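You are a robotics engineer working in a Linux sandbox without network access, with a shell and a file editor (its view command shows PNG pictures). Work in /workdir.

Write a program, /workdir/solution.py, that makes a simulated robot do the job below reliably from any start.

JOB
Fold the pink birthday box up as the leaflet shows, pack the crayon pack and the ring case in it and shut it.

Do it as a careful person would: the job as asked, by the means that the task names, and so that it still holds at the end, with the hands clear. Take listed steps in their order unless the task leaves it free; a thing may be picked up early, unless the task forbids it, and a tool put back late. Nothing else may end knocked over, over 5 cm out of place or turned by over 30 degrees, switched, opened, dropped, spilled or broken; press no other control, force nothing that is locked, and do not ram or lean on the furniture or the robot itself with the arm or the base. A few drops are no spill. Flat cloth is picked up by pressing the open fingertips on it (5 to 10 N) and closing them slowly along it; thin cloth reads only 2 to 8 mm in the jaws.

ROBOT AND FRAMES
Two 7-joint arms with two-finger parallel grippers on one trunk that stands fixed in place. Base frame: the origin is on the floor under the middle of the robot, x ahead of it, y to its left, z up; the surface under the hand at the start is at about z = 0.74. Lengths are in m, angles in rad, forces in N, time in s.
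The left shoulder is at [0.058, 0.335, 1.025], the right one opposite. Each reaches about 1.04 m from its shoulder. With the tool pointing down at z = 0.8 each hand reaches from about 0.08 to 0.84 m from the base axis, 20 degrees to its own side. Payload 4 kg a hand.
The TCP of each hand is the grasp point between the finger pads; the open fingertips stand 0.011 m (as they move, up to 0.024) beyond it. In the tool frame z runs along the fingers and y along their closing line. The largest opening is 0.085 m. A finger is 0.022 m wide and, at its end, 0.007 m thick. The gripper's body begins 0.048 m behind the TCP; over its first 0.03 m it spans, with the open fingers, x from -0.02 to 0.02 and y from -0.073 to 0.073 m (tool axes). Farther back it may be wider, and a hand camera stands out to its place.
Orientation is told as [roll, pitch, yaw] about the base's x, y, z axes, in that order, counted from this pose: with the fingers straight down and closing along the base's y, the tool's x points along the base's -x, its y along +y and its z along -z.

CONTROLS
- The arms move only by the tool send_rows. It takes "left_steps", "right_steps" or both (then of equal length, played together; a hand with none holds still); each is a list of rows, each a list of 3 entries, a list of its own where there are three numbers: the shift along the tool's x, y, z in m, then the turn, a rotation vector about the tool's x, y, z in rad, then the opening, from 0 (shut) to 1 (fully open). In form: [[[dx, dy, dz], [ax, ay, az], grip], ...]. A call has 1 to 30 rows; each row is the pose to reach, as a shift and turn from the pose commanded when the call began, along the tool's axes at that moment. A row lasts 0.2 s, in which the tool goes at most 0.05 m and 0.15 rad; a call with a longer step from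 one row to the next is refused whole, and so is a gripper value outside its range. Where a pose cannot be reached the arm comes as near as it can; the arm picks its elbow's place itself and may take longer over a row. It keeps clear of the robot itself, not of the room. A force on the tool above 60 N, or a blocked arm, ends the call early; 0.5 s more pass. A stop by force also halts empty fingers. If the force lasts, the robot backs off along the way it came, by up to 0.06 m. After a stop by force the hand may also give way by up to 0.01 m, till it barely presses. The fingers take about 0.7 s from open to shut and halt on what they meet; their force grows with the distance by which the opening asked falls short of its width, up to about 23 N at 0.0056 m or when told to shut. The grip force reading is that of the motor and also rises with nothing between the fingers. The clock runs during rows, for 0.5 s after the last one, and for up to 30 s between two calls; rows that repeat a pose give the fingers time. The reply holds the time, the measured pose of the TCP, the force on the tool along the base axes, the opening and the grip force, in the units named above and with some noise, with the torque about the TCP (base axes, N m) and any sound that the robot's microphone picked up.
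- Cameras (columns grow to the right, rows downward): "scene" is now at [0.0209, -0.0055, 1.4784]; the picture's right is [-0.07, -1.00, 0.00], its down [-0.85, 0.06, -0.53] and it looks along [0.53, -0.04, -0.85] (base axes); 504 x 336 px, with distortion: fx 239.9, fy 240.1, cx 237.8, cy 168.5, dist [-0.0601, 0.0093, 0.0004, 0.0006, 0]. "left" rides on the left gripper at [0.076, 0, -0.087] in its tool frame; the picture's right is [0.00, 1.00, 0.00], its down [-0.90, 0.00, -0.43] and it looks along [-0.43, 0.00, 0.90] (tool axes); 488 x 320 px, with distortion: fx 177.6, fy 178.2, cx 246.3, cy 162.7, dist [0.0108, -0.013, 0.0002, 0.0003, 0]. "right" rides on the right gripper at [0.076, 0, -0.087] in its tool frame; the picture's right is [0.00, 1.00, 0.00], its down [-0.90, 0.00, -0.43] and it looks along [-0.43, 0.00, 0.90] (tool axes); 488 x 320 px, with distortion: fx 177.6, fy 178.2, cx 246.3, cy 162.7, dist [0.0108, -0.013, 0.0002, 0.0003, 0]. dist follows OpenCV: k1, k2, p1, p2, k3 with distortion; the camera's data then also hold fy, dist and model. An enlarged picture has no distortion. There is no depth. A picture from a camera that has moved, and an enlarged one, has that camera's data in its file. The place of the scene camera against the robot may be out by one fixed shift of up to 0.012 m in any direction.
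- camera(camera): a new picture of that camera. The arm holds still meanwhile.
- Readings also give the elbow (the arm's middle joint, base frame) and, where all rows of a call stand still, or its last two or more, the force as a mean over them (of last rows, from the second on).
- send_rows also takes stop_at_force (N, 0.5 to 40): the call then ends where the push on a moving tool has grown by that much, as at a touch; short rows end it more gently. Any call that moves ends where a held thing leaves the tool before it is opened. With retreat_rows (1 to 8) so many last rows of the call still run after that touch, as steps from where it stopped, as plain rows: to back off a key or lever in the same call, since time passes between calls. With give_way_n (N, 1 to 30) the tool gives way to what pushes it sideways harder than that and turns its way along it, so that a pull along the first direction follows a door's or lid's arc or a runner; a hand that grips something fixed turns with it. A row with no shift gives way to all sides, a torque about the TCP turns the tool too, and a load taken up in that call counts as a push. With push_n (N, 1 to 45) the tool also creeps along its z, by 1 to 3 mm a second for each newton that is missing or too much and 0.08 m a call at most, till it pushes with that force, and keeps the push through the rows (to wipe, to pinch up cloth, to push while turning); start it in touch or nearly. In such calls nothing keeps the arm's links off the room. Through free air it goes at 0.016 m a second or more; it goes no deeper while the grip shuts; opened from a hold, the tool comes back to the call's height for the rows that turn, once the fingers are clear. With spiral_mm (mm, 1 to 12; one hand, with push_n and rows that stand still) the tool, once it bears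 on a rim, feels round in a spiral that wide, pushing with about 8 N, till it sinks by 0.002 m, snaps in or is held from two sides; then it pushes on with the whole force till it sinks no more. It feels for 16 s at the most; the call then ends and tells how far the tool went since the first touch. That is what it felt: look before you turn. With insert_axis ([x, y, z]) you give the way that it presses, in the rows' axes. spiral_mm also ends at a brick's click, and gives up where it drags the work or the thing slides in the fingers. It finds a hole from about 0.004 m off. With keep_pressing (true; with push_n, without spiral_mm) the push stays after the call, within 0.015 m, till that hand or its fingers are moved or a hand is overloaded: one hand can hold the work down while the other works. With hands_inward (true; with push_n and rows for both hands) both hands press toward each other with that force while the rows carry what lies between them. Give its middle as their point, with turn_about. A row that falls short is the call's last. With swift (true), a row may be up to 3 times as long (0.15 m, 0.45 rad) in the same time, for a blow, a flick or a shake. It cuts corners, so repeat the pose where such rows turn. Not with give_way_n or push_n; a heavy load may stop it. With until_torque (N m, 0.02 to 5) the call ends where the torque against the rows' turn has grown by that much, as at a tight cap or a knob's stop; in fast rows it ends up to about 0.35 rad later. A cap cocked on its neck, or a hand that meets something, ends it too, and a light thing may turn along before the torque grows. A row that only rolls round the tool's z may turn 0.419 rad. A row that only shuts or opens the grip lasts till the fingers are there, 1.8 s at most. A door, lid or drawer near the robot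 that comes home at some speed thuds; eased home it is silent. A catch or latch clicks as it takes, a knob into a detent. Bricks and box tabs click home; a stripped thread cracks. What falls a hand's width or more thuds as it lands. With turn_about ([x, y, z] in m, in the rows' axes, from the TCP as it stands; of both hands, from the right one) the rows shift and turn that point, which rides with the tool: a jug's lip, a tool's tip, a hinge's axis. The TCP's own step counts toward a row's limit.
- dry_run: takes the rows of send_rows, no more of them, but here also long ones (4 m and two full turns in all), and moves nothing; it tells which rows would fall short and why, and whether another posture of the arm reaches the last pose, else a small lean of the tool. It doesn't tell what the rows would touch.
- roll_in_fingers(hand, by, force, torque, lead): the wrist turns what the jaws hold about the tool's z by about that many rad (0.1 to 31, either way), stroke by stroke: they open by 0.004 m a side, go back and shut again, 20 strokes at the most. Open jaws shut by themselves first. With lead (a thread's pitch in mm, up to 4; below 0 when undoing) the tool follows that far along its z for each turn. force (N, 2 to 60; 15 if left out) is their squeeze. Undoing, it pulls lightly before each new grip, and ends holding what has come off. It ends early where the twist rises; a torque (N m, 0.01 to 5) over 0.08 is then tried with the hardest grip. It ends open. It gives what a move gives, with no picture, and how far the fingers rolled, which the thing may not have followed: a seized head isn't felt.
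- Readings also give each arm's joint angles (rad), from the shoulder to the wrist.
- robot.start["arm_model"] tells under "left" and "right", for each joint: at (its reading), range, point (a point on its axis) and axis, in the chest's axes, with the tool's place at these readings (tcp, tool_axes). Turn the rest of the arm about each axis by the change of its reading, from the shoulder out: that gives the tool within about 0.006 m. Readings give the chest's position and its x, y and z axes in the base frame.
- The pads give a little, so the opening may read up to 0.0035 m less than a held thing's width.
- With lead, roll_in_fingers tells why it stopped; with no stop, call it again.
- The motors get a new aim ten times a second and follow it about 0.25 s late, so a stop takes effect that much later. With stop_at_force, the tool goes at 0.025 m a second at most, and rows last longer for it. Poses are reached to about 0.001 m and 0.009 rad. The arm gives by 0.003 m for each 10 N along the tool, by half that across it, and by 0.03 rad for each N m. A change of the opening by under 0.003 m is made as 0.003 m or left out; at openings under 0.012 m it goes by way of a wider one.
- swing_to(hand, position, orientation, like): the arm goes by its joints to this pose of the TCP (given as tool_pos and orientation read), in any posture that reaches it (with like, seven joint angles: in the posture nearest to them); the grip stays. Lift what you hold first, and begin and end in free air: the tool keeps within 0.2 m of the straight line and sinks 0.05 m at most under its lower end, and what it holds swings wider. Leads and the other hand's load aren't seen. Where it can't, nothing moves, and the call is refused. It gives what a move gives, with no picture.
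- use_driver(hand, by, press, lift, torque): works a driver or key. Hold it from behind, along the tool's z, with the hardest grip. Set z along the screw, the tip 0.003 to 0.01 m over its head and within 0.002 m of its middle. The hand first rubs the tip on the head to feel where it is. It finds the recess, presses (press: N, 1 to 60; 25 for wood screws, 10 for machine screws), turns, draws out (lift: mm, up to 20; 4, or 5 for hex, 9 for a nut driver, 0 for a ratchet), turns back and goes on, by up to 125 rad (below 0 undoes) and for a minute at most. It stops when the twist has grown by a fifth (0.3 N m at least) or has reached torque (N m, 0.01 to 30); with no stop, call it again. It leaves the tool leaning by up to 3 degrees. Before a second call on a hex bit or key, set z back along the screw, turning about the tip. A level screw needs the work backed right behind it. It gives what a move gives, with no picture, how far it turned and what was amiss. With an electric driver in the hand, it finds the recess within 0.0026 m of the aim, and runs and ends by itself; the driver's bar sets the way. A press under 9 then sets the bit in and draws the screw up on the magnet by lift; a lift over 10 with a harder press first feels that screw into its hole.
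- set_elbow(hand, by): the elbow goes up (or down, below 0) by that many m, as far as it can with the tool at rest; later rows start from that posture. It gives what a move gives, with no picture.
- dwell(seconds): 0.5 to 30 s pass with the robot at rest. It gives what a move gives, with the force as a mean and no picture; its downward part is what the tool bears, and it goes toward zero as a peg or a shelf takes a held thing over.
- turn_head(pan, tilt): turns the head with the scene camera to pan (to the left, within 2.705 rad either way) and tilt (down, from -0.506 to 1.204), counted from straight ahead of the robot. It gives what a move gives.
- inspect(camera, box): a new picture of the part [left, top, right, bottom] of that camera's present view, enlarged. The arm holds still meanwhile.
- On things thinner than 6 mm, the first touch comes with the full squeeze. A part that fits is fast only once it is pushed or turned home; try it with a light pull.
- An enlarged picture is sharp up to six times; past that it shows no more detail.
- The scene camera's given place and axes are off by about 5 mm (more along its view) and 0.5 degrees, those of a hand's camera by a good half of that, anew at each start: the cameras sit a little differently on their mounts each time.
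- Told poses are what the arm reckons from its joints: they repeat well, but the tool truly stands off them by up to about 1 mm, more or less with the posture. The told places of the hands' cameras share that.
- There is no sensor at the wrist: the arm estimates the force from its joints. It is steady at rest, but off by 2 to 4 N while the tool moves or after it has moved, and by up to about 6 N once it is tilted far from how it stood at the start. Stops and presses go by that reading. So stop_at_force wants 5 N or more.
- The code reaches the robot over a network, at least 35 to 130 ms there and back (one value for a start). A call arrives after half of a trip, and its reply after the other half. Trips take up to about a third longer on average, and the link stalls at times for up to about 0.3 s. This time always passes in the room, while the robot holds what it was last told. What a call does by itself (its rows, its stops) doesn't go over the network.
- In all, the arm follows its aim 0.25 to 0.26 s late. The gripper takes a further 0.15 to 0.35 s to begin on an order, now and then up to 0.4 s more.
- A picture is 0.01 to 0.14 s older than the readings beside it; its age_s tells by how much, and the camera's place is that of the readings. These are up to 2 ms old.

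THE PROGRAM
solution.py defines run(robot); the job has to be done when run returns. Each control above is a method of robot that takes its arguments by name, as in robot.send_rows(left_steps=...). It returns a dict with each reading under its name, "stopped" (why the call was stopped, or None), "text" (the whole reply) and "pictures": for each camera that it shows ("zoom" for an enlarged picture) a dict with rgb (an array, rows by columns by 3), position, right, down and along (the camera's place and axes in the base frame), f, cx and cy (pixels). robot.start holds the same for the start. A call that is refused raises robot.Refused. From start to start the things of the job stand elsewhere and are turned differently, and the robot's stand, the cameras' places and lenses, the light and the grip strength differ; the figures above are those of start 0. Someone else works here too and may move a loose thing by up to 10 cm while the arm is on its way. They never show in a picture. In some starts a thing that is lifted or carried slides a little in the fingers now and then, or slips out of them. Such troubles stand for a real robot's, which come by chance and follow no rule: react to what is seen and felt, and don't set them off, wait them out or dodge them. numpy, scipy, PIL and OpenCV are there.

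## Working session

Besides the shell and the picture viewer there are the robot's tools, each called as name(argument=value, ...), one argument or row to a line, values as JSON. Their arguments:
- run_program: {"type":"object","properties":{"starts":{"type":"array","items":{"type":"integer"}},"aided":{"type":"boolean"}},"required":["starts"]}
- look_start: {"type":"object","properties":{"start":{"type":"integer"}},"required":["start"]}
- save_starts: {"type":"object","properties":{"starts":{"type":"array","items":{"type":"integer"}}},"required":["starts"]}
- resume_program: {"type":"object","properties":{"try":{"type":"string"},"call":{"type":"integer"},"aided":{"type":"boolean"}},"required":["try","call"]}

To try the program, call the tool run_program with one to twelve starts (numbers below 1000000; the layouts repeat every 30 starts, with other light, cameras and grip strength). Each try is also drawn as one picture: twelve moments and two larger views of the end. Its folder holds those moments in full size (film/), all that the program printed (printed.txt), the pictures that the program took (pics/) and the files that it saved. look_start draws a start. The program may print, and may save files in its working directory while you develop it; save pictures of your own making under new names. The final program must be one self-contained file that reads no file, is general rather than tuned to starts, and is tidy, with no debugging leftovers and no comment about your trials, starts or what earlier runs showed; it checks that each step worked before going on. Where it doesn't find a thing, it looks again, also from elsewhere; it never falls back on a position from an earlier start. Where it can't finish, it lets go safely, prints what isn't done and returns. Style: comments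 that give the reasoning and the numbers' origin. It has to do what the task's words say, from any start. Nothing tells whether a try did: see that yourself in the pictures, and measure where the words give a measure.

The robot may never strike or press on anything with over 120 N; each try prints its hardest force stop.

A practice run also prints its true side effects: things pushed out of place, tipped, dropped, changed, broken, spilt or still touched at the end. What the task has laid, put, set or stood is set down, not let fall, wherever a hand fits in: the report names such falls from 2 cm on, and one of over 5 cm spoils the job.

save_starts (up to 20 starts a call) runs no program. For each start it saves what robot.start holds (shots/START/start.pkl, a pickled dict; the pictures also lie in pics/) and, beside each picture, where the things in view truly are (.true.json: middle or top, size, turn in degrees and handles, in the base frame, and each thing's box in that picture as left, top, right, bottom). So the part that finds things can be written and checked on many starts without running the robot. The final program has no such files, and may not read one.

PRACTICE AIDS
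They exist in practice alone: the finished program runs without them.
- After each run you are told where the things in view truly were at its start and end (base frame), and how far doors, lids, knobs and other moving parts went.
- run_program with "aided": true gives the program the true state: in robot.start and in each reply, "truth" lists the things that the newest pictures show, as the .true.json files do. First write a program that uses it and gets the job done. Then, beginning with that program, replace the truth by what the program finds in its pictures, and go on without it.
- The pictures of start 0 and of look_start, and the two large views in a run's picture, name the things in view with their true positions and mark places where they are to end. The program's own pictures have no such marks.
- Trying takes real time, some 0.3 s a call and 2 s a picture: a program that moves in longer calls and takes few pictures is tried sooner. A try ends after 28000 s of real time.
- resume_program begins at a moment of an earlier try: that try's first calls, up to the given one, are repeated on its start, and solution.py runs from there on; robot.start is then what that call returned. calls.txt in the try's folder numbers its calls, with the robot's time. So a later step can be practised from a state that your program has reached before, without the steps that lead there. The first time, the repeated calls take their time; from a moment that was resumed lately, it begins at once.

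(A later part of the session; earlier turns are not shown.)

```bash
cd /workdir && cat src/p2_vision.py src/p5_plan.py
```

```text
# ---------------------------------------------------------------------- seeing

PINK = 0.33     # ln(R/G) of the pink card less that of the table, whatever the light


class View:
    """One picture: its camera, and its colours as ratios against the table's."""

    def __init__(self, picture, camera, tint=None):
        self.camera = camera
        self.rgb = np.asarray(picture["rgb"])
        self.centre = np.array(picture["position"], float) * 1000
        self.axes = np.array([picture[key] for key in ("right", "down", "along")], float)
        self.focal = vec(picture["f"], picture.get("fy") or picture["f"])
        self.middle = vec(picture["cx"], picture["cy"])
        self.dist = picture.get("dist")
        smooth = cv2.GaussianBlur(self.rgb.astype(np.float32), (0, 0), 0.7)
        self.logs = np.log(smooth + 4)
        ratios = self.logs[..., [0, 2]] - self.logs[..., [1]]
        self.tint = self.table_tint(ratios) if tint is None else tint
        self.red, self.blue = np.moveaxis(ratios - self.tint, 2, 0)
        # Where red is clipped, the card is known by its blue, a fifth as strong.
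        clipped = np.clip((smooth[..., 0] - 243) / 8, 0, 1) * (smooth[..., 1] < 243)
        red = np.maximum(self.red, np.minimum(5 * self.blue, PINK) * clipped)
        # Brown and yellow are red too, but short of blue.
        self.pink = np.clip((red + 2 * np.minimum(self.blue, 0)) / PINK, 0, 1.6).astype(np.float32)

    def table_tint(self, ratios):
        """The table is the least red of the large things before the robot."""
        spots = np.mgrid[300:700:10, -200:350:10, TABLE:TABLE + 1].reshape(3, -1).T
        values = sample(ratios, self.project(spots, {}), np.nan)
        values = values[np.isfinite(values[:, 0])]
        if len(values) < 50:
            values = ratios.reshape(-1, 2)
        return np.median(values[values[:, 0] <= np.median(values[:, 0])], axis=0).astype(np.float32)

    def placed(self, state):
        """The camera's true place and axes; `state` holds how far it sits off the told ones."""
        error = [state.get((self.camera, i), 0.0) for i in range(6)]
        return self.centre + error[:3] @ self.axes, rotation(*error[3:]) @ self.axes

    def project(self, points, state):
        eye, axes = self.placed(state)
        seen = (np.asarray(points) - eye) @ axes.T
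        flat = seen[..., :2] / np.maximum(seen[..., 2:], 1.0)
        if self.dist is not None:
            k1, k2, p1, p2, k3 = self.dist
            x, y = flat[..., 0], flat[..., 1]
            r2 = np.minimum(x * x + y * y, 3.0)     # the lens model holds only within the picture
            gain = 1 + r2 * (k1 + r2 * (k2 + r2 * k3))
            flat = np.stack([x * gain + 2 * p1 * x * y + p2 * (r2 + 2 * x * x),
                             y * gain + 2 * p2 * x * y + p1 * (r2 + 2 * y * y)], -1)
        return flat * self.focal + self.middle

    def unproject(self, pixels, z, state):
        """Where the rays through these pixels meet the level z."""
        flat = (np.asarray(pixels, float).reshape(-1, 1, 2) - self.middle) / self.focal
        if self.dist is not None:
            flat = cv2.undistortPoints(flat, np.eye(3), np.array(self.dist, float))
        eye, axes = self.placed(state)
        rays = np.c_[flat[:, 0], np.ones(len(flat))] @ axes
        return eye + rays * (z - eye[2]) / np.minimum(rays[:, 2:], -1e-3)

    def scale(self, point, state):
        """Pixels to the mm at a point."""
        eye, axes = self.placed(state)
        return self.focal[0] / max((point - eye) @ axes[2], 50.0)

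    def from_above(self, image, state, fill=0.0):
        """An image of this view redrawn on the map of the table."""
        spots = np.dstack([MAP_SPOTS, np.full(MAP_SPOTS.shape[:2], TABLE)])
        pixels = self.project(spots, state)
        blur = 0.4 * CELL * self.scale(vec(450, 0, TABLE), state)
        return sample(cv2.GaussianBlur(image, (0, 0), blur), pixels, fill)


def sample(image, pixels, fill=0.0):
    pixels = np.asarray(pixels, np.float32)
    grid = pixels if pixels.ndim == 3 else pixels[None]
    values = cv2.remap(image.astype(np.float32), grid[..., 0], grid[..., 1], cv2.INTER_LINEAR,
                       borderMode=cv2.BORDER_CONSTANT, borderValue=(fill,) * 4)
    return values if pixels.ndim == 3 else values[0]


# A map of all that the arms can reach: rows run along the base's x, columns along its y.
CELL = 4.0
MAP_CORNER = vec(0, -640)
MAP_SPOTS = MAP_CORNER + CELL * np.moveaxis(np.mgrid[0:280, 0:320], 0, 2)


def map_of(polygons):
    """The map's cells under the convex hull of each polygon."""
    cells = np.zeros(MAP_SPOTS.shape[:2], np.uint8)
    for polygon in polygons:
        corners = np.round((np.asarray(polygon)[:, :2] - MAP_CORNER)[:, ::-1] / CELL * 16).astype(np.int32)
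        cv2.fillConvexPoly(cells, cv2.convexHull(corners), 1, shift=4)
    return cells > 0


def cell_at(point):
    cell = np.round((np.asarray(point)[:2] - MAP_CORNER) / CELL).astype(int)
    return tuple(np.clip(cell, 0, np.array(MAP_SPOTS.shape[:2]) - 1))


def distance_to(cells):
    return CELL * cv2.distanceTransform((~cells).astype(np.uint8), cv2.DIST_L2, 5)


def card_model():
    """The panels as prisms to cast rays at, and points every 5 mm along their edges."""
    planes = np.tile(vec(0, 0, 1, HALF_CARD), (len(PANELS), 9, 1))   # normal and offset
    planes[:, 1, 2] = -1
    is_pink = np.ones(planes.shape[:2], bool)
    owners, points, tangents = [], [], []
    for k, (name, (_, _, outline)) in enumerate(PANELS.items()):
        creases = [child[:2] for parent, _, child in PANELS.values() if parent == name] + [outline[:2]]
        for i, (a, b) in enumerate(zip(outline, np.roll(outline, -1, axis=0))):
            length = np.linalg.norm(b - a)
            along = (b - a) / length
            out = vec(along[1], -along[0])
            out *= np.sign(out @ (a - outline.mean(axis=0)))
            planes[k, 2 + i] = *out, 0, out @ a
            # A crease is pink all round; a cut edge shows the grey of the flutes.
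            is_pink[k, 2 + i] = any(np.abs((ends - a) @ out).max() < 0.1 for ends in creases)
            for t in np.arange(length % 5 / 2 + 2.5, length - 2, 5):
                for face in (-HALF_CARD, HALF_CARD):
                    owners.append(k)
                    points.append([*(a + t * along), face])
                    tangents.append([*along, 0])
    return planes, is_pink, np.array(owners), np.array(points), np.array(tangents)


PLANES, PLANE_IS_PINK, OWNERS, EDGE_POINTS, EDGE_TANGENTS = card_model()


def panel_numbers(names):
    return [k for k, name in enumerate(PANELS) if name in names]


def edge_points(state, chosen):
    axes, origins = panel_frames(state)
    owners = OWNERS[chosen]
    return (np.einsum("nij,nj->ni", axes[owners], EDGE_POINTS[chosen]) + origins[owners],
            np.einsum("nij,nj->ni", axes[owners], EDGE_TANGENTS[chosen]))


def cast(eye, rays, state, present):
    """How far each ray runs till it meets one of the panels `present`, and if it meets pink."""
    axes, origins = panel_frames(state)
    reach, pink = np.full(len(rays), np.inf), np.zeros(len(rays), bool)
    for k in panel_numbers(present):
        normals = PLANES[k, :, :3] @ axes[k].T
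        slope = rays @ normals.T + 1e-9
        meets = (PLANES[k, :, 3] - normals @ (eye - origins[k])) / slope
        entries = np.where(slope < 0, meets, -np.inf)
        entry = entries.max(axis=1)
        hit = (entry < np.where(slope > 0, meets, np.inf).min(axis=1)) & (entry < reach) & (entry > 0)
        reach[hit] = entry[hit]
        pink[hit] = PLANE_IS_PINK[k, entries[hit].argmax(axis=1)]
    return reach, pink


def expected_edges(view, state, present, wanted):
    """Edge points of the panels `wanted` that should show as a border of pink in the view.

    Gives their numbers, their pixels and the unit normals that point out of the pink.
    """
    chosen = np.flatnonzero(np.isin(OWNERS, panel_numbers(wanted)))
    points, tangents = edge_points(state, chosen)
    eye, _ = view.placed(state)
    reach = np.linalg.norm(points - eye, axis=1)
    aside = np.cross(tangents, points - eye)
    aside /= np.linalg.norm(aside, axis=1, keepdims=True) + 1e-9
    # Rays pass this far to either side: a thinner line would be lost in the blur.
    gap = max(0.9, 1.2 / view.scale(points.mean(axis=0), state))
    (far_a, pink_a), (far_b, pink_b) = (
        cast(eye, (points + s * gap * aside - eye) / reach[:, None], state, present) for s in (1, -1))
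    in_sight = np.minimum(far_a, far_b) > reach - 12
    # Of the two rims of a cut edge only the one at the border counts.
    (_, near_a), (_, near_b) = (
        cast(eye, (points + s * 0.2 * aside - eye) / reach[:, None], state, present) for s in (1, -1))
    pixels = view.project(points, state)
    inside = ((pixels > 3) & (pixels < vec(*view.pink.shape[::-1]) - 4)).all(axis=1)
    keep = (pink_a != pink_b) & (near_a == pink_a) & (near_b == pink_b) & in_sight & inside
    along = view.project(points + tangents, state) - pixels
    normals = along[:, ::-1] * (1, -1) / (np.linalg.norm(along, axis=1, keepdims=True) + 1e-9)
    outward = view.project(points + aside * np.where(pink_a, -1, 1)[:, None], state) - pixels
    normals *= np.sign((normals * outward).sum(axis=1))[:, None]
    return chosen[keep], pixels[keep], normals[keep]


def measure_edges(view, pixels, normals, span):
    """Offset and height of the steepest fall of pink within `span` pixels along each normal."""
    if not len(pixels):
        return np.zeros(0), np.zeros(0)
    steps = np.arange(-np.ceil(span) - 2, np.ceil(span) + 2.1, 0.5)
    profile = sample(view.pink, pixels[:, None] + steps[None, :, None] * normals[:, None], np.nan)
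    fall = np.nan_to_num(profile[:, :-6] - profile[:, 6:])
    steps = steps[3:-3]
    best = (fall * (1 - 0.3 * (steps / steps[-1]) ** 2))[:, 1:-1].argmax(axis=1) + 1
    before, peak, after = (fall[np.arange(len(fall)), best + i] for i in (-1, 0, 1))
    vertex = np.clip((after - before) / (2 * np.maximum(2 * peak - before - after, 1e-3)), -1, 1)
    return steps[best] + 0.5 * vertex, peak


def fit_box(views, state, spreads, spans, present=PANELS):
    """Fit the entries of `state` named in `spreads` to the borders of pink in the views.

    `spreads` tells how far each entry may be off; `spans` (mm) how far to seek in each round.
    Gives the new state and, for each view, the share of the expected borders that were found.
    """
    names = list(spreads)
    prior = np.array([state.get(name, 0.0) for name in names])
    stiffness = np.array([spreads[name] ** -2.0 for name in names])
    state = {**state, **dict(zip(names, prior))}
    for span in spans:
        matrix = np.diag(stiffness)
        pull = stiffness * (prior - [state[name] for name in names])
        shares = []
        for view in views:
            chosen, pixels, normals = expected_edges(view, state, present, present)
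            scale = view.scale(vec(state["x"], state["y"], TABLE), state)
            offsets, heights = measure_edges(view, pixels, normals, max(span * scale, 1.5))
            misses = offsets / scale
            shares.append(((heights > 0.2) & (np.abs(misses) < max(1.5, 1 / scale))).sum() / (len(chosen) + 5))
            # Neighbouring points share their errors, so each counts as known to 1.5 mm only.
            weights = np.clip(heights / 0.3 - 0.5, 0, 1) / (1 + (3 * misses / span) ** 2) / 1.5 ** 2
            slopes = np.zeros((len(chosen), len(names)))
            for i, name in enumerate(names):
                nudged = {**state, name: state[name] + 0.01}
                moved = view.project(edge_points(nudged, chosen)[0], nudged) - pixels
                slopes[:, i] = (moved * normals).sum(axis=1) / scale / 0.01
            matrix += slopes.T @ (slopes * weights[:, None])
            pull += slopes.T @ (weights * misses)
        for name, change in zip(names, np.linalg.solve(matrix, pull)):
            state[name] += change
    return state, shares


def support(view, state, present, wanted):
    """How well the panels `wanted` agree with the view.

    Each expected border that is there counts for, each missing one a little against. So does
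    the pink that the silhouette covers, with 30 mm2 of it worth half a border point.
    """
    _, pixels, normals = expected_edges(view, state, present, wanted)
    offsets, heights = measure_edges(view, pixels, normals, 1.5)
    silhouette = np.zeros(view.pink.shape, np.uint8)
    for name, corners in zip(PANELS, panel_corners(state)):
        if name in present:
            cv2.fillConvexPoly(silhouette, np.round(16 * view.project(corners, state)).astype(np.int32), 1, shift=4)
    cover = (np.minimum(view.pink[silhouette > 0], 1) - 0.5).sum() / view.scale(corners[0], state) ** 2
    return (np.clip(heights / 0.4, 0, 1) * np.exp(-(offsets / 2.5) ** 2) - 0.3).sum() + cover / 30


def locate_box(view, state, yaws):
    """The pose at which the box's silhouette best covers the pink on the map."""
    seen = np.minimum(view.from_above(view.pink, state, 0.4), 1) - 0.5
    eye, _ = view.placed(state)
    best = -np.inf
    for yaw in yaws:
        shadows = [eye + (corners - eye) * (TABLE - eye[2]) / (corners[:, 2:] - eye[2])
                   for corners in panel_corners({**state, "yaw": yaw})]
        inside = map_of(shadows)
        pattern = 2 * inside - (distance_to(inside) < 25).astype(np.float32)
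        top, left = (where.min() for where in np.nonzero(pattern))
        pattern = pattern[pattern.any(axis=1)][:, pattern.any(axis=0)].astype(np.float32)
        _, score, _, (column, row) = cv2.minMaxLoc(cv2.matchTemplate(seen, pattern, cv2.TM_CCORR))
        if score > best:
            best = score
            found = {"x": state["x"] + CELL * (row - top), "y": state["y"] + CELL * (column - left), "yaw": yaw}
    return {**state, **found}


POSE_SPREADS = {"x": 30.0, "y": 30.0, "yaw": 10.0}


def posed(state, frame):
    return {**state, **dict(zip(POSE_SPREADS, frame))}


def fit_creases(view, state, creases, outcomes):
    """Fit the box's pose by its other panels, try each of `creases` at every angle, then fit all.

    `outcomes` are likely sets of angles. Gives the new state and the share of its borders that show.
    """
    moved = carried_by(creases)
    present = [name for name in PANELS if name not in moved]
    state, _ = fit_box([view], state, POSE_SPREADS, (10, 6, 4), present)
    scanned = [name for name in PANELS if name in creases]

    def scan(state, name, present):
        angles = np.arange(-36.0 if "ear" in name else 0.0, 130, 3)
        return max(({**state, name: angle} for angle in angles),
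                   key=lambda trial: support(view, trial, present, carried_by([name]) & set(present)))

    # One guess builds the panels up from the floor; the others start from the likely outcomes.
    guesses = [state] + [{**state, **outcome} for outcome in outcomes]
    for name in PANELS:
        if name in moved:
            present.append(name)
        if name in creases:
            guesses[0] = scan(guesses[0], name, present)
    for name in scanned:
        guesses = [scan(guess, name, PANELS) for guess in guesses]
    state = max(guesses, key=lambda guess: support(view, guess, PANELS, moved)) if moved else state
    state, (share,) = fit_box([view], state, {**POSE_SPREADS, **dict.fromkeys(scanned, 3.0)}, (4, 3, 2))
    return state, share


def new_pink(before, now, state):
    """The area (mm2) near the box that is pink in a view and was not in an earlier one."""
    is_lit = now.logs[..., 0] > np.median(now.logs[..., 0]) - 0.7    # black has no sure colour
    is_new = (now.pink > 0.7) & (cv2.dilate(before.pink, np.ones((3, 3))) < 0.35) & is_lit
    near = distance_to(map_of(panel_corners(state))) < 50
    return now.from_above(is_new.astype(np.float32), state)[near].sum() * CELL ** 2


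def calibrate(views, state):
    """Find how each camera sits on its mount, with the flat blank as the target.

    A hand camera's error turns with its hand, so views from two opposite headings fix
    the blank in the arms' frame; the blank in turn fixes the scene camera.
    Gives the new state, or None if no hand camera saw the blank from both headings.
    """
    def is_enough(good):
        cameras = [view.camera for view in good]
        return "scene" in cameras and max(cameras.count(hand) for hand in HANDS) == 2

    guesses = {}
    for view in views:
        guess = locate_box(view, state, state["yaw"] + np.arange(-4, 5, 2))
        guess, (share,) = fit_box([view], guess, {**POSE_SPREADS, (view.camera, 2): 10}, (10, 8, 6, 4, 4))
        if share > 0.25 and np.hypot(guess["x"] - state["x"], guess["y"] - state["y"]) < 40:
            guesses[view] = vec(guess["x"], guess["y"], guess["yaw"])
    if not is_enough(guesses):
        return None
    pose = np.mean([guess for view, guess in guesses.items() if view.camera != "scene"], axis=0)
    state, spreads = posed(state, pose), dict(POSE_SPREADS)
    for view, guess in guesses.items():
        # The told errors: some 5 + 12 mm and 0.5 degrees for the scene camera, less for a hand's.
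        errors = [20, 20, 20, 1, 1, 1] if view.camera == "scene" else [3, 3, 6, 0.35, 0.35, 0.35]
        spreads.update({(view.camera, i): error for i, error in enumerate(errors)})
        if view.camera == "scene":
            state.update({("scene", i): shift for i, shift in enumerate(view.axes[:, :2] @ (pose - guess)[:2])})
    state, shares = fit_box(list(guesses), state, spreads, (10, 8, 5, 4, 3, 2, 2))
    return state if is_enough(view for view, share in zip(guesses, shares) if share > 0.3) else None


def thing_corners(name, place):
    """Corners of a thing that lies flat; `place` is its x, y, yaw and the height that it lies on."""
    length, width, height, radius = SIZES[name]
    outline = [(sx * (length / 2 - radius) + radius * cos(a), sy * (width / 2 - radius) + radius * sin(a))
               for sx, sy, first in ((1, 1, 0), (-1, 1, 90), (-1, -1, 180), (1, -1, 270))
               for a in (first, first + 45, first + 90)]
    outline = outline @ planar(place[2]).T + place[:2]
    return np.array([[*corner, TABLE + place[3] + z] for corner in outline for z in (0, height)])


def find_thing(view, name, state, base=0.0):
    """The place of a thing and the misfit (mm) of its outline, or None.

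    The pack is yellow and the case dark red; each patch of that colour and of about
    the right size is compared with the silhouette that the thing would have there.
    """
    length, width, height, _ = SIZES[name]
    if name == "crayon pack":
        masks = [(view.blue < level) & (view.red > 0) for level in (-0.3, -0.5)]
    else:   # the inside of the box is deep red too, hence the second level
        masks = [(view.red > level) & (view.blue < 0.35) & (view.blue > -0.35) for level in (0.5, 0.72)]
    ways = heading(np.arange(0, 360, 15))
    size = 2 * int(2 * view.scale(vec(450, 0, TABLE), state)) + 1
    best = None
    for mask in masks:
        mask = cv2.medianBlur(mask.astype(np.uint8), size)
        mask = cv2.morphologyEx(mask, cv2.MORPH_CLOSE, np.ones((size + 2, size + 2), np.uint8))
        for contour in cv2.findContours(mask, cv2.RETR_EXTERNAL, cv2.CHAIN_APPROX_SIMPLE)[0]:
            hull = cv2.convexHull(contour)[:, 0]
            flat = view.unproject(hull, TABLE + base + height / 2, state)[:, :2].astype(np.float32)
            if not 0.5 < cv2.contourArea(flat) / (length * width) < 2.2:
                continue
            middle, sides, yaw = cv2.minAreaRect(flat)
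            scale = view.scale(vec(*middle, TABLE), state)
            seen = (hull @ ways).max(axis=0) + 0.5

            def misfit(guess):
                pixels = view.project(thing_corners(name, vec(*guess[:3], base)), state)
                return np.append(((pixels @ ways).max(axis=0) - seen) / scale + guess[3], 2 * guess[3])

            yaw += 90 * (sides[0] < sides[1])
            fit = min((least_squares(misfit, [*middle, yaw + turn, 0], loss="soft_l1") for turn in (-15, 15)),
                      key=lambda fit: fit.cost)
            error = np.abs(fit.fun).mean()
            if best is None or error < best[1]:
                best = vec(*fit.x[:3], base), error
    return best


def table_map(view, state, covered):
    """The map's cells that are bare table or lie under the things in `covered`.

    The floor has much the table's colour, so the table is the even surface that
    spreads from round those things without crossing an edge.
    """
    logs = cv2.GaussianBlur(view.from_above(view.logs, state, np.nan), (0, 0), 0.7)
    slope = np.hypot(*np.gradient(logs, axis=(0, 1))).max(axis=2)
    colour = np.hypot(view.from_above(view.red, state), view.from_above(view.blue, state))
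    away = distance_to(covered)
    grain = np.nanmedian(slope[(away > 30) & (away < 80)])
    uneven = ~((slope < max(0.01, 2.5 * grain)) & (colour < 0.08))
    # Specks of grain are no edges.
    _, labels, sizes, _ = cv2.connectedComponentsWithStats(uneven.astype(np.uint8))
    uneven &= sizes[labels, cv2.CC_STAT_AREA] > 12
    _, labels = cv2.connectedComponents((distance_to(uneven) > 8).astype(np.uint8))
    touching = np.bincount(labels[away < 40], minlength=labels.max() + 1)
    touching[0] = 0
    table = (distance_to(touching[labels] > 0.1 * touching.max()) <= 12) | covered
    # Shadows leave gaps round the things.
    table |= (away < 50) & (distance_to(distance_to(table) > 30) > 30)
    return cut_at_table_edges(table, covered)


def cut_at_table_edges(table, covered):
    """The table is a rectangle: its edges run on straight where the floor makes them fade."""
    border = table & (distance_to(~table) < 1.5 * CELL)
    inward = np.dstack(np.gradient(cv2.GaussianBlur(table.astype(np.float32), (0, 0), 2)))[border]
    facing = np.degrees(np.arctan2(-inward[:, 1], -inward[:, 0]))
    spots, things = MAP_SPOTS[border], MAP_SPOTS[covered]

    def stretches(angle):
        """Offset and length of the straight borders that face this way, beyond the things."""
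        offsets = np.sort(spots[np.abs(nearest(facing - angle, 0)) < 15] @ heading(angle))
        offsets = offsets[offsets > np.percentile(things @ heading(angle), 95)]
        return offsets + 2 * CELL, CELL * (np.searchsorted(offsets, offsets + 2 * CELL) - np.arange(len(offsets)))

    front = max(np.arange(120, 240, 0.5), key=lambda angle: stretches(angle)[1].max(initial=0))
    for angle in (front - 90, front, front + 90):
        offsets, lengths = stretches(angle)
        edge = offsets[lengths > max(120, 0.5 * lengths.max(initial=0))].min(initial=np.inf)
        table = table & (MAP_SPOTS @ heading(angle) <= edge)
    return table
# -------------------------------------------------------------------- planning

# The box is worked on with its lid pointing 28 degrees to the robot's right. There both
# hands reach every panel, and the right hand gets behind the raised lid.
WORK_YAW = -118.0
WORK_SPOTS = [(x, y) for x in (400, 420, 440) for y in (10, -15, 35, 60)]


def room_needed(state, goal):
    """The cells that the box sweeps on its way to `goal`, and that folding takes there."""
    start = vec(state["x"], state["y"], state["yaw"])
    way = [panel_corners(posed(state, start + (goal - start) * t)) for t in np.linspace(0, 1, 8)]
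    swept = [np.vstack(pair) for one, following in zip(way, way[1:]) for pair in zip(one, following)]
    flat = panel_corners(posed(dict.fromkeys(CREASES, 0.0), goal))
    # A finger that goes under a panel's edge comes down outside it.
    fingers = np.array([(-148, 0), (148, 0), (-135, 193), (135, 193), (0, 298), (0, -188)])
    return map_of(swept + flat + [goal[:2] + fingers @ planar(goal[2]).T, start[:2] + fingers[:2] @ planar(start[2]).T])


def is_in_the_way(name, place, room):
    return distance_to(room)[map_of([thing_corners(name, place)])].min(initial=np.inf) < 14


def grip_pose(name, place, yaw, lean):
    """The pads hold the lower part of the thing; a lean about their axis keeps them flat on it."""
    return vec(*place[:2], place[3] + SIZES[name][2] / 3, yaw % 360, *lean * heading(yaw), FULL - 3)


def grips(name, place, table):
    """Cost, hand, yaw and lean of the grips that take a thing across its width, the plainest first."""
    length, width, _, _ = SIZES[name]
    off_table = distance_to(table)
    found = []
    for hand in HANDS:
        for yaw in place[2] + np.arange(0, 360, 90 if length == width else 180):
            for lean in (0, 12, -12, 24, -24):
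                pose = grip_pose(name, place, yaw, lean)
                if within_reach(hand, pose):
                    # The camera stands out 100 from the fingers; what is not table may be in its way.
                    risk = off_table[cell_at(place[:2] - 100 * heading(yaw))]
                    cost = 3 * abs(lean) + risk + 0.1 * abs(pose[YAW] - 160) + 0.1 * SIGN[hand] * place[1]
                    found.append((cost, hand, pose[YAW], lean))
    return sorted(found)


def parking(name, place, taken, table):
    """Cost, grip and the hand's goal for setting a thing aside: near by, well on the table, not far back."""
    options = [(np.inf, None, None)]
    choices = grips(name, place, table)
    for turn in (0, 30, -30, 60, -60, 90, -90):
        footprint = map_of([thing_corners(name, vec(*MAP_SPOTS[15, 15], place[2] + turn, 0))])[:31, :31]
        gap, inset = (cv2.erode(distance_to(cells), footprint.astype(np.uint8)) for cells in (taken, ~table))
        free = (gap > 22) & (inset > 8)
        costs = (0.3 * np.linalg.norm(MAP_SPOTS - place[:2], axis=2) + 2 * np.maximum(40 - inset, 0)
                 + np.maximum(MAP_SPOTS[..., 0] - 600, 0) + 0.3 * abs(turn))[free]
        order = np.argsort(costs)[:3000:5]
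        for effort, hand, yaw, lean in choices:
            for cost, spot in zip(effort + costs[order], MAP_SPOTS[free][order]):
                if cost > options[-1][0]:
                    break
                goal, upright = (grip_pose(name, vec(*spot, 0, 0), yaw + turn, each) for each in (lean, 0))
                if within_reach(hand, goal) and within_reach(hand, upright):
                    options.append((cost, (hand, yaw, lean), goal))
                    break
    return options[-1]


def cells_taken(room, places, but):
    return room | map_of([thing_corners(name, place) for name, place in places.items() if name != but])


def choose_workplace(state, places, table):
    """The pose for the box that has most table under it and needs fewest things moved."""
    off_table = distance_to(table) > 8
    costs = {}
    for spot in WORK_SPOTS:
        goal = vec(*spot, WORK_YAW)
        corners = dict(zip(PANELS, panel_corners(posed(state, goal))))
        # Stiff creases carry the front panels over the table's edge; the rest is pressed on.
        cost = np.linalg.norm(goal[:2] - WORK_SPOTS[0]) + sum(
            (map_of([corners[name]]) & off_table).sum() * (0.03 if "front" in name or name in ROLL else 2)
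            for name in PANELS)
        room = room_needed(state, goal)
        for name, place in places.items():
            if is_in_the_way(name, place, room):
                cost += 20 + min(parking(name, place, cells_taken(room, places, name), table)[0], 1000) / 2
        costs[spot] = cost
    return vec(*min(costs, key=costs.get), WORK_YAW)
```

```bash
cd /workdir && cat src/dev.py && ls runs/054_start101 runs/054_start101/film && cat runs/054_start101/printed.txt | tail -40
```

```text
# ================================================================= development harness
import pickle, time, traceback
np.set_printoptions(precision=1, suppress=True, linewidth=220)
DEV = dict(n=0, T={}, seen={}, k=0)
TR = open("trace.txt", "w", buffering=1)
def short(k): return "".join(w[0] for w in k.split())
def tname(n): return n.replace("pink birthday box", "").replace("lid wing", "wing").replace("lid flap", "flap").strip() or "box"
def take(rep):
    for t in rep.get("truth") or []: DEV["T"][tname(t["name"])] = dict(t, n=DEV["n"])
def true_frame():
    b = DEV["T"].get("box")
    return None if b is None else vec(b["centre"][0] * 1000, b["centre"][1] * 1000, b["yaw"])
_call = Arms.call
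def call(self, control, **kw):
    DEV["n"] += 1
    rep = _call(self, control, **kw); take(rep)
    job = DEV["job"]; fr = job.eyes.frame; B = rotation(0, 0, fr[2]); out = []
    if control == "send_rows":
        for h in HANDS:
            if f"{h}_steps" in kw or abs(self.push(h)) > 6:
                p = self.measured(h); f = B.T @ vec(*self.reading[f"{h}_contact_force"])
                out.append("%s %s F%s w%.1f" % (h[0], np.round(B.T @ (p[:3] - (*fr[:2], 0))), np.round(f), self.width(h)))
    for k, t in DEV["T"].items():
        if t["n"] != DEV["n"]: continue
        if "now" in t and k in PANELS:
            if abs(t["now"] - DEV["seen"].get(k, 0)) > 1.9: out.append("%s=%.0f" % (short(k), t["now"])); DEV["seen"][k] = t["now"]
        elif k in ("box", "crayon pack", "ring case") and "centre" in t:
            v = vec(*vec(*t["centre"]) * 1000, t["yaw"], t.get("tilt", 0)); old = DEV["seen"].get(k)
            if old is None or np.abs(v - old).max() > 1.9: out.append("%s@%s" % (short(k), np.round(v))); DEV["seen"][k] = v
    if control == "swing_to": out.append(kw["hand"] + str(DEV.get("q" + kw["hand"])) + "->" + str(np.round(rep[kw["hand"] + "_joint angles"], 2).tolist()))
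    for h in HANDS: DEV["q" + h] = np.round(self.reading[h + "_joint angles"], 2).tolist()
    extra = {k: v for k, v in rep.items() if (k == "stopped" and v) or k == "heard" or "approached" in k}
    print(DEV["n"], "%.0f" % rep.get("t", 0), "" if control == "send_rows" else control, *out, str(extra)[:200] if extra else "", file=TR)
    if extra and list(extra) != ["heard"] or "thud" in str(extra): print("  !", DEV["n"], re.sub("[{}']|stopped|the commanded pose is now the measured one|, approached as far as the arm can", "", str(extra))[:110])
    return rep
Arms.call = call
def dump(tag, *data):
    DEV["k"] += 1
    pickle.dump((data, {k: t for k, t in DEV["T"].items()}, DEV["n"]), open("%s_%03d.pkl" % (tag, DEV["n"]), "wb"))
def vdata(v): return dict(camera=v.camera, tint=v.tint, picture=dict(rgb=v.rgb, position=v.centre / 1000, right=v.axes[0], down=v.axes[1], along=v.axes[2], f=v.focal[0], fy=v.focal[1], cx=v.middle[0], cy=v.middle[1], dist=v.dist))
_fc = fit_creases
def fit_creases(view, state, creases, outcomes):
    new, share = _fc(view, state, creases, outcomes)
    dump("fit", vdata(view), state, list(creases), outcomes); tf = true_frame()
    msg = "share %.2f " % share + " ".join("%s=%.0f" % (short(k), new[k]) for k in creases)
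    if tf is not None and DEV["T"]["box"]["n"] == DEV["n"]:
        e = vec(new["x"], new["y"], new["yaw"]) - tf
        errs = {short(k): round(new[k] - DEV["T"][k]["now"]) for k in CREASES if k in DEV["T"] and DEV["T"][k]["n"] == DEV["n"] and abs(new[k] - DEV["T"][k]["now"]) > 4}
        msg += " err %s %s" % (e, errs or "")
        if np.abs(e).max() > 4.2 or any(abs(v) > 18 and k not in ("wt", "iw", "f") for k, v in errs.items()): print("  ? fit", DEV["n"], msg)
    print("    fit", msg, file=TR)
    return new, share
_ft = find_thing
def find_thing(view, name, state, base=0.0):
    r = _ft(view, name, state, base); t = DEV["T"].get(name)
    if not base: dump("thing" + name[0], vdata(view), state, name)
    msg = "%s %s %s" % (view.camera, name, r and (np.round(r[0]), round(r[1], 1)))
    if r and t: msg += " err %s" % vec(*r[0][:2] - vec(*t["centre"][:2]) * 1000, nearest(r[0][2] - t["yaw"], 0, 180 if name[0] == "c" else 90))
    print("    thing", msg, file=TR)
    return r
Arms.push = lambda self, hand: self.reading[hand + "_contact_force"][2]
_np = new_pink
def new_pink(*a):
    r = _np(*a)
    if r > 50: print("new pink", round(r), file=TR)
    return r
_cal = calibrate
def calibrate(views, state):
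    dump("cal", [vdata(v) for v in views], state)
    r = _cal(views, state); tf = true_frame()
    print("cal", r and tf is not None and vec(r["x"], r["y"], r["yaw"]) - tf)
    return r
def run(robot):
    job = DEV["job"] = Job(robot); take(robot.start); first = 0; saved = {}
    if RESUME:
        saved = pickle.load(open("/workdir/runs/%s/state.pkl" % RESUME[0], "rb"))
        first, job.arms.pose, d, e = saved[RESUME[1]]; job.__dict__.update(d); job.eyes.__dict__.update(e); DEV["n"] = RESUME[1]
        job.eyes.look()
    for i, (what, step) in enumerate(job.steps()):
        if i < first: continue
        if i >= LAST: break
        saved[DEV["n"]] = pickle.loads(pickle.dumps((i, job.arms.pose, {k: v for k, v in job.__dict__.items() if k not in ("arms", "eyes")}, dict(state=job.eyes.state, tints=job.eyes.tints))))
        pickle.dump(saved, open("state.pkl", "wb")); n = DEV["n"]
        print("==", i, what, file=TR)
        try: step()
        except Exception as e:
            print("FAILED", n, what, repr(e))
            if not isinstance(e, (GiveUp, Trouble)): print(traceback.format_exc()[-700:])
            break
        A = {k: t["now"] for k, t in DEV["T"].items() if "now" in t and k in PANELS}; old = DEV.get("A", {})
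        print(n, *("%s%.0f" % (short(k), v) for k, v in A.items() if abs(v - old.get(k, 0)) > 6 and v > 0), end="|")
        DEV["A"] = A; DEV["kept"] = job.kept
    print("k%.2f" % job.kept)
runs/054_start101:
cal_023.pkl
calls.txt
film
film.png
fit_027.pkl
fit_029.pkl
fit_042.pkl
fit_054.pkl
fit_056.pkl
fit_066.pkl
fit_068.pkl
fit_078.pkl
fit_088.pkl
fit_090.pkl
fit_092.pkl
fit_105.pkl
fit_107.pkl
fit_109.pkl
fit_123.pkl
fit_125.pkl
fit_127.pkl
fit_141.pkl
fit_143.pkl
fit_145.pkl
fit_154.pkl
fit_156.pkl
fit_158.pkl
fit_180.pkl
fit_182.pkl
fit_200.pkl
fit_202.pkl
fit_226.pkl
fit_228.pkl
fit_230.pkl
fit_243.pkl
fit_245.pkl
fit_247.pkl
fit_260.pkl
fit_262.pkl
fit_264.pkl
fit_276.pkl
fit_278.pkl
fit_294.pkl
fit_297.pkl
fit_312.pkl
fit_315.pkl
fit_317.pkl
fit_332.pkl
fit_334.pkl
fit_336.pkl
fit_346.pkl
fit_352.pkl
fit_354.pkl
fit_360.pkl
fit_362.pkl
fit_372.pkl
fit_378.pkl
pics
printed.txt
solution.py
state.pkl
thingc_024.pkl
thingc_029.pkl
thingc_042.pkl
thingc_056.pkl
thingc_068.pkl
thingc_078.pkl
thingc_092.pkl
thingc_109.pkl
thingc_127.pkl
thingc_145.pkl
thingc_158.pkl
thingc_182.pkl
thingc_202.pkl
thingc_230.pkl
thingc_247.pkl
thingc_264.pkl
thingc_279.pkl
thingc_280.pkl
thingc_282.pkl
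thingc_283.pkl
thingc_295.pkl
thingr_025.pkl
thingr_029.pkl
thingr_031.pkl
thingr_042.pkl
thingr_056.pkl
thingr_068.pkl
thingr_078.pkl
thingr_092.pkl
thingr_109.pkl
thingr_127.pkl
thingr_145.pkl
thingr_158.pkl
thingr_182.pkl
thingr_202.pkl
thingr_230.pkl
thingr_247.pkl
thingr_264.pkl
thingr_298.pkl
thingr_299.pkl
thingr_301.pkl
thingr_313.pkl
trace.txt

runs/054_start101/film:
00_0s.png
01_138s.png
02_286s.png
03_391s.png
04_468s.png
05_521s.png
06_568s.png
07_609s.png
08_636s.png
09_645s.png
10_658s.png
11_680s.png
cal [1.1 1.2 0.2]
0|25 rs85|88 ls83|105 ls75 lfe84 lbe84|123 rbe85 rs76 rfe84|141 rs86 ls84|  ! 218 :  in row 1 (right hand): the held thing left the tool; 
154 fw90 wt78 iw101|226 lw99|243 rw97|260 f52|276|295 lbe74|  ! 328 :  in row 16 (right hand): the arm was blocked; 
Trying again: stopped in row 16 (right hand): the arm was blocked; the commanded pose is now the measured one.
  ? fit 332 share 0.14 bw=15 l=68 err [ 54.3 -11.  -10. ] {'l': 24, 'f': 5}
Trying again: the box is not where it was.
Trying again: the box is not where it was.
Trying again: the box is not where it was.
FAILED 313 shutting the lid GiveUp('the box is not where it was')
k0.59
```

```bash
cd /workdir && sed -n '/== 11/,$p' runs/054_start101/trace.txt | cut -c1-260 | head -70; echo; sed -n '/== 12/,$p' runs/054_start100/trace.txt | cut -c1-220 | head -40
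```

```text
== 11 packing the ring case
296 0 camera 
297 0 inspect 
    fit share 0.96  err [2.1 0.4 0.1] {'f': 4}
298 0 camera 
    thing scene ring case (array([284., 284.,  20.,   0.]), np.float64(1.4)) err [ 3.6  2.9 -4.2]
299 0 camera 
    thing scene ring case (array([284., 284.,  19.,   0.]), np.float64(1.4)) err [ 4.   2.7 -4.8]
300 547  l [-174. -245.   58.] F[-1. -1.  2.] w82.4 
301 0 camera 
    thing left ring case (array([281., 282.,  25.,   0.]), np.float64(0.9)) err [0.6 1.2 0.7]
302 548  l [-175. -244.   70.] F[-1.  0.  1.] w82.4 
303 552  l [-175. -244.    8.] F[-2.  0.  1.] w82.4 
304 554  l [-178. -242.   18.] F[-1. -1. -1.] w49.9 
305 558  l [-36.   3.  73.] F[-2. -1.  0.] w49.9 rc@[430.  39. 818. -30.   0.] 
306 559  l [-36.   4.  74.] F[-1. -1.  0.] w49.9 
307 562  l [-36.   4.  11.] F[-0. -0.  5.] w49.9 rc@[430.  39. 756. -29.   0.] 
308 564  l [-34.   4.   7.] F[-1.  0.  1.] w58.9 lbe=74 
309 565  l [-36.   3. 110.] F[-0. -1.  0.] w58.9 r [338. 174. 150.] F[-1. -1. -2.] w0.0 
310 568  l [-310. -183.  155.] F[ 1. -0. -0.] w0.0 r [338. 174. 150.] F[-0. -0.  0.] w0.0 
311 0 camera 
312 0 inspect 
    fit share 0.91  err [2.4 0.5 0. ] {'f': 4}
313 0 camera 
    thing scene ring case (array([438.,  42., 146.,   0.]), np.float64(1.2)) err [ 6.7  3.4 -5.2]
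    thing scene ring case (array([436.,  42., 146.,   3.]), np.float64(1.2)) err [ 5.   3.2 -5.3]
== 12 shutting the lid
314 0 camera 
315 0 inspect 
    fit share 0.91 bw=-1 l=1 err [2.3 0.4 0. ] {'f': 4}
316 0 camera 
317 0 inspect 
    fit share 0.91  err [2.4 0.4 0. ] {'f': 4}
318 574  l [-70. -64. 110.] F[-2. -0.  1.] w0.0 r [ 77. 192. 109.] F[ 0. -1.  0.] w36.0 
319 0 camera 
320 576  l [-70. -65.  71.] F[-1.  0.  2.] w0.0 r [ 78. 192.  57.] F[-1. -0.  2.] w36.0 
321 578  l [-69. -64.  58.] F[-2. -2. 21.] w0.0 r [ 77. 192.  22.] F[ 1. -2.  1.] w36.0 
322 580  l [-70. -64.  58.] F[-2. -2. 21.] w0.0 r [ 78. 193.  23.] F[ 2. -1.  1.] w2.9 rw=90 
323 586  l [-74. -67.  58.] F[-9. -9. 23.] w0.0 r [ 85. 113. 124.] F[ 9. 11. -3.] w3.5 b@[ 400.    9.  754. -124.    7.] cp@[391. -12. 767. -34.   7.] rc@[424.  38. 766. -34.   7.] rw=86 l=43 bw=17 lbe=77 
324 587  l [-74. -67.  58.] F[-9. -8. 23.] w0.0 r [ 85. 113. 124.] F[ 9. 11. -3.] w3.5 
325 592  l [-71. -63.  58.] F[-2. -1. 18.] w0.0 r [ 77. 132. 129.] F[ 2.  1. -2.] w36.0 b@[ 408.    9.  741. -120.    0.] cp@[400. -14. 752. -30.   0.] rc@[430.  38. 756. -30.   0.] rw=91 l=17 bw=2 
326 594  l [-71. -63.  58.] F[-2. -1. 18.] w0.0 r [ -0. 259.  37.] F[ 1. -0.  3.] w0.0 
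327 601  l [-71. -63.  57.] F[-2. -1. 18.] w0.0 r [-36. 113. 109.] F[ 0. -0.  2.] w0.0 cp@[402. -14. 752. -29.   0.] l=83 bw=15 
328 605  r [-51.  87.  97.] F[ 0. -1.  1.] w0.0 b@[ 361.   22.  741. -111.    0.] cp@[343.   2. 751. -24.   0.] rc@[381.  54. 756. -22.   0.] rw=95 rbe=87 l=70 bw=10 lbe=86 {'stopped': 'stopped in row 16 (right hand): the arm was blocked; the commanded pose is
329 606  l [-71. -70. 110.] F[-1. -0.  0.] w0.0 r [-51.  88. 110.] F[-0.  1.  0.] w0.0 b@[ 359.   24.  742. -109.    0.] cp@[341.   4. 752. -23.   0.] rc@[378.  56. 756. -20.   0.] rbe=85 l=68 lbe=84 
330 609  l [-310. -184.  150.] F[ 1.  1. -1.] w0.0 r [337. 176. 150.] F[-1.  1.  0.] w0.0 b@[ 353.   20.  741. -115.    0.] cp@[334.   1. 751. -28.   0.] rc@[375.  50. 756. -26.   0.] rs=89 l=45 
331 0 camera 
332 0 inspect 
    fit share 0.14 bw=15 l=68 err [ 54.3 -11.  -10. ] {'l': 24, 'f': 5}
333 0 camera 
334 0 inspect 
    fit share 0.88 bw=5 l=42 err [2.1 0.7 0.5] {'f': 5}
335 0 camera 
336 0 inspect 
    fit share 0.88  err [2.1 0.8 0.5] {'f': 5}
337 621  r [ -1. -63.  69.] F[-0. -1. -0.] w36.5 bw=5 
338 0 camera 
339 624  r [  0. -63.  36.] F[ 1. -0.  1.] w9.6 b@[ 356.   19.  742. -115.    0.] cp@[337.   0. 751. -28.   0.] rc@[378.  49. 756. -26.   0.] 
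340 626  r [-13. -17.  34.] F[-1.  0. -0.] w9.6 b@[ 401.    9.  741. -118.    0.] cp@[381.  -9. 751. -31.   0.] rc@[425.  37. 756. -29.   0.] 
341 628  r [ -0. -62.  33.] F[-1. -0.  1.] w36.5 wt=77 
342 629  l [-318. -169.  150.] F[ 2.  1. -0.] w0.0 r [ -0. -62. 111.] F[-1. -1.  0.] w36.5 
343 633  l [-318. -169.  150.] F[2. 1. 0.] w0.0 r [335. 179. 152.] F[ 1. -1.  0.] w0.0 
344 636 swing_to right[-0.32, 0.27, -0.24, 2.03, 0.08, 0.86, 0.04]->[-0.87, 0.44, -1.0, 2.01, 0.47, 0.94, -0.37] 
345 0 camera 
346 0 inspect 
    fit share 0.87  err [ 2.4  0.6 -0. ] {'f': 5}
347 639  l [-70. -64. 110.] F[-3.  0.  1.] w0.0 r [ 77. 192. 109.] F[-1. -2. -0.] w35.7 b@[ 402.   14.  741. -113.    0.] cp@[384.  -6. 751. -27.   0.] rc@[424.  44. 756. -25.   0.] 
348 0 camera 
new pink 1043
349 640  l [-71. -64. 110.] F[-3.  0.  1.] w0.0 r [ 77. 192. 110.] F[-1. -2. -0.] w35.7 

== 12 shutting the lid
288 0 camera 
289 0 inspect 
    fit share 0.95 bw=-0 l=0 err [ 3.5 -0.2 -0.1] {'f': 5}
290 0 camera 
291 0 inspect 
    fit share 0.94  err [ 3.4 -0.2 -0.1] {'f': 5}
292 560  l [-70. -65. 110.] F[-0. -3.  1.] w0.0 r [ 77. 193. 109.] F[ 2. -1. -1.] w36.4 
293 0 camera 
294 561  l [-70. -65.  71.] F[ 0. -2.  2.] w0.0 r [ 77. 193.  56.] F[ 2. -1. -1.] w36.4 
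295 563  l [-71. -64.  58.] F[-1. -2. 17.] w0.0 r [ 77. 193.  21.] F[ 1. -2. -1.] w36.4 
296 565  l [-71. -64.  58.] F[-2. -2. 17.] w0.0 r [ 77. 194.  23.] F[ 3.  1. -1.] w3.2 rw=90 
297 572  l [-71. -64.  57.] F[-2. -2. 17.] w0.0 r [ 78. 107. 123.] F[-0.  3. -1.] w2.7 b@[ 413.   14.  742. -119.    0.] l=6 bw=58 lbe=87 
298 573  l [-71. -64.  57.] F[-2. -2. 17.] w0.0 r [ 78. 107. 123.] F[-0.  3. -1.] w2.7 
299 577  l [-71. -64.  57.] F[-2. -2. 17.] w0.0 r [ 77. 132. 129.] F[-1.  0. -1.] w36.0 l=-0 bw=23 
300 580  l [-71. -64.  57.] F[-2. -2. 17.] w0.0 r [  0. 260.  35.] F[ 1. -1. -1.] w0.0 
301 586  l [-71. -64.  57.] F[-2. -2. 17.] w0.0 r [-37. 114. 108.] F[ 2. -0. -0.] w0.0 rbe=88 l=7 bw=67 
302 590  l [-71. -64.  57.] F[-1. -2. 17.] w0.0 r [-51.  51.  69.] F[1. 1. 0.] w0.0 rbe=90 l=52 bw=90 lbe=90 
303 592  l [-71. -64.  57.] F[-1. -2. 17.] w0.0 r [-51.  60.  61.] F[1. 1. 4.] w0.0 l=49 
304 593  l [-71. -64.  57.] F[-1. -2. 17.] w0.0 r [-52.  60.  55.] F[ 1.  0. 14.] w0.0 l=61 
305 598  l [ -30. -112.   80.] F[-1. -1.  1.] w0.0 r [-52.  60.  55.] F[ 1. -0. 14.] w0.0 
306 602  l [-30. -67.  59.] F[-1. -5.  2.] w0.0 r [-52.  61.  56.] F[ 1.  1. 15.] w0.0 f=103 
307 606  l [-30. -68.  57.] F[-0. -5.  2.] w0.0 r [-53.  61.  55.] F[ 3.  1. 21.] w0.0 l=73 f=106 
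308 608  l [-29. -91. 110.] F[-1. -1. -1.] w0.0 r [-53.  61.  54.] F[ 2.  1. 19.] w0.0 l=77 f=98 
309 612  l [-15. -33.  86.] F[ 1. -1.  1.] w0.0 r [-53.  60.  54.] F[ 1.  1. 18.] w0.0 rc@[437.  43. 756.  62.   0.] 
310 615  l [-15. -32.  57.] F[-1.  0.  3.] w0.0 r [-54.  60.  53.] F[ 1. -0. 18.] w0.0 l=90 f=90 
311 618  r [-50.  59.  70.] F[ 1. -1. -2.] w0.0 
312 621  l [-15. -32.  76.] F[ 1. -0. -0.] w0.0 
313 622  l [-15. -32. 110.] F[-0. -2. -0.] w0.0 r [-50.  60. 110.] F[ 0. -0. -1.] w0.0 
314 625  l [-303. -189.  150.] F[-1.  1.  2.] w0.0 r [344. 171. 149.] F[-1. -1. -2.] w0.0 
315 0 camera 
316 0 inspect 
    fit share 0.96 bw=92 l=115 err [ 4.  -0.1 -0.1] {'l': 24, 'f': -33, 'lbe': -4, 'rw': 9}
```

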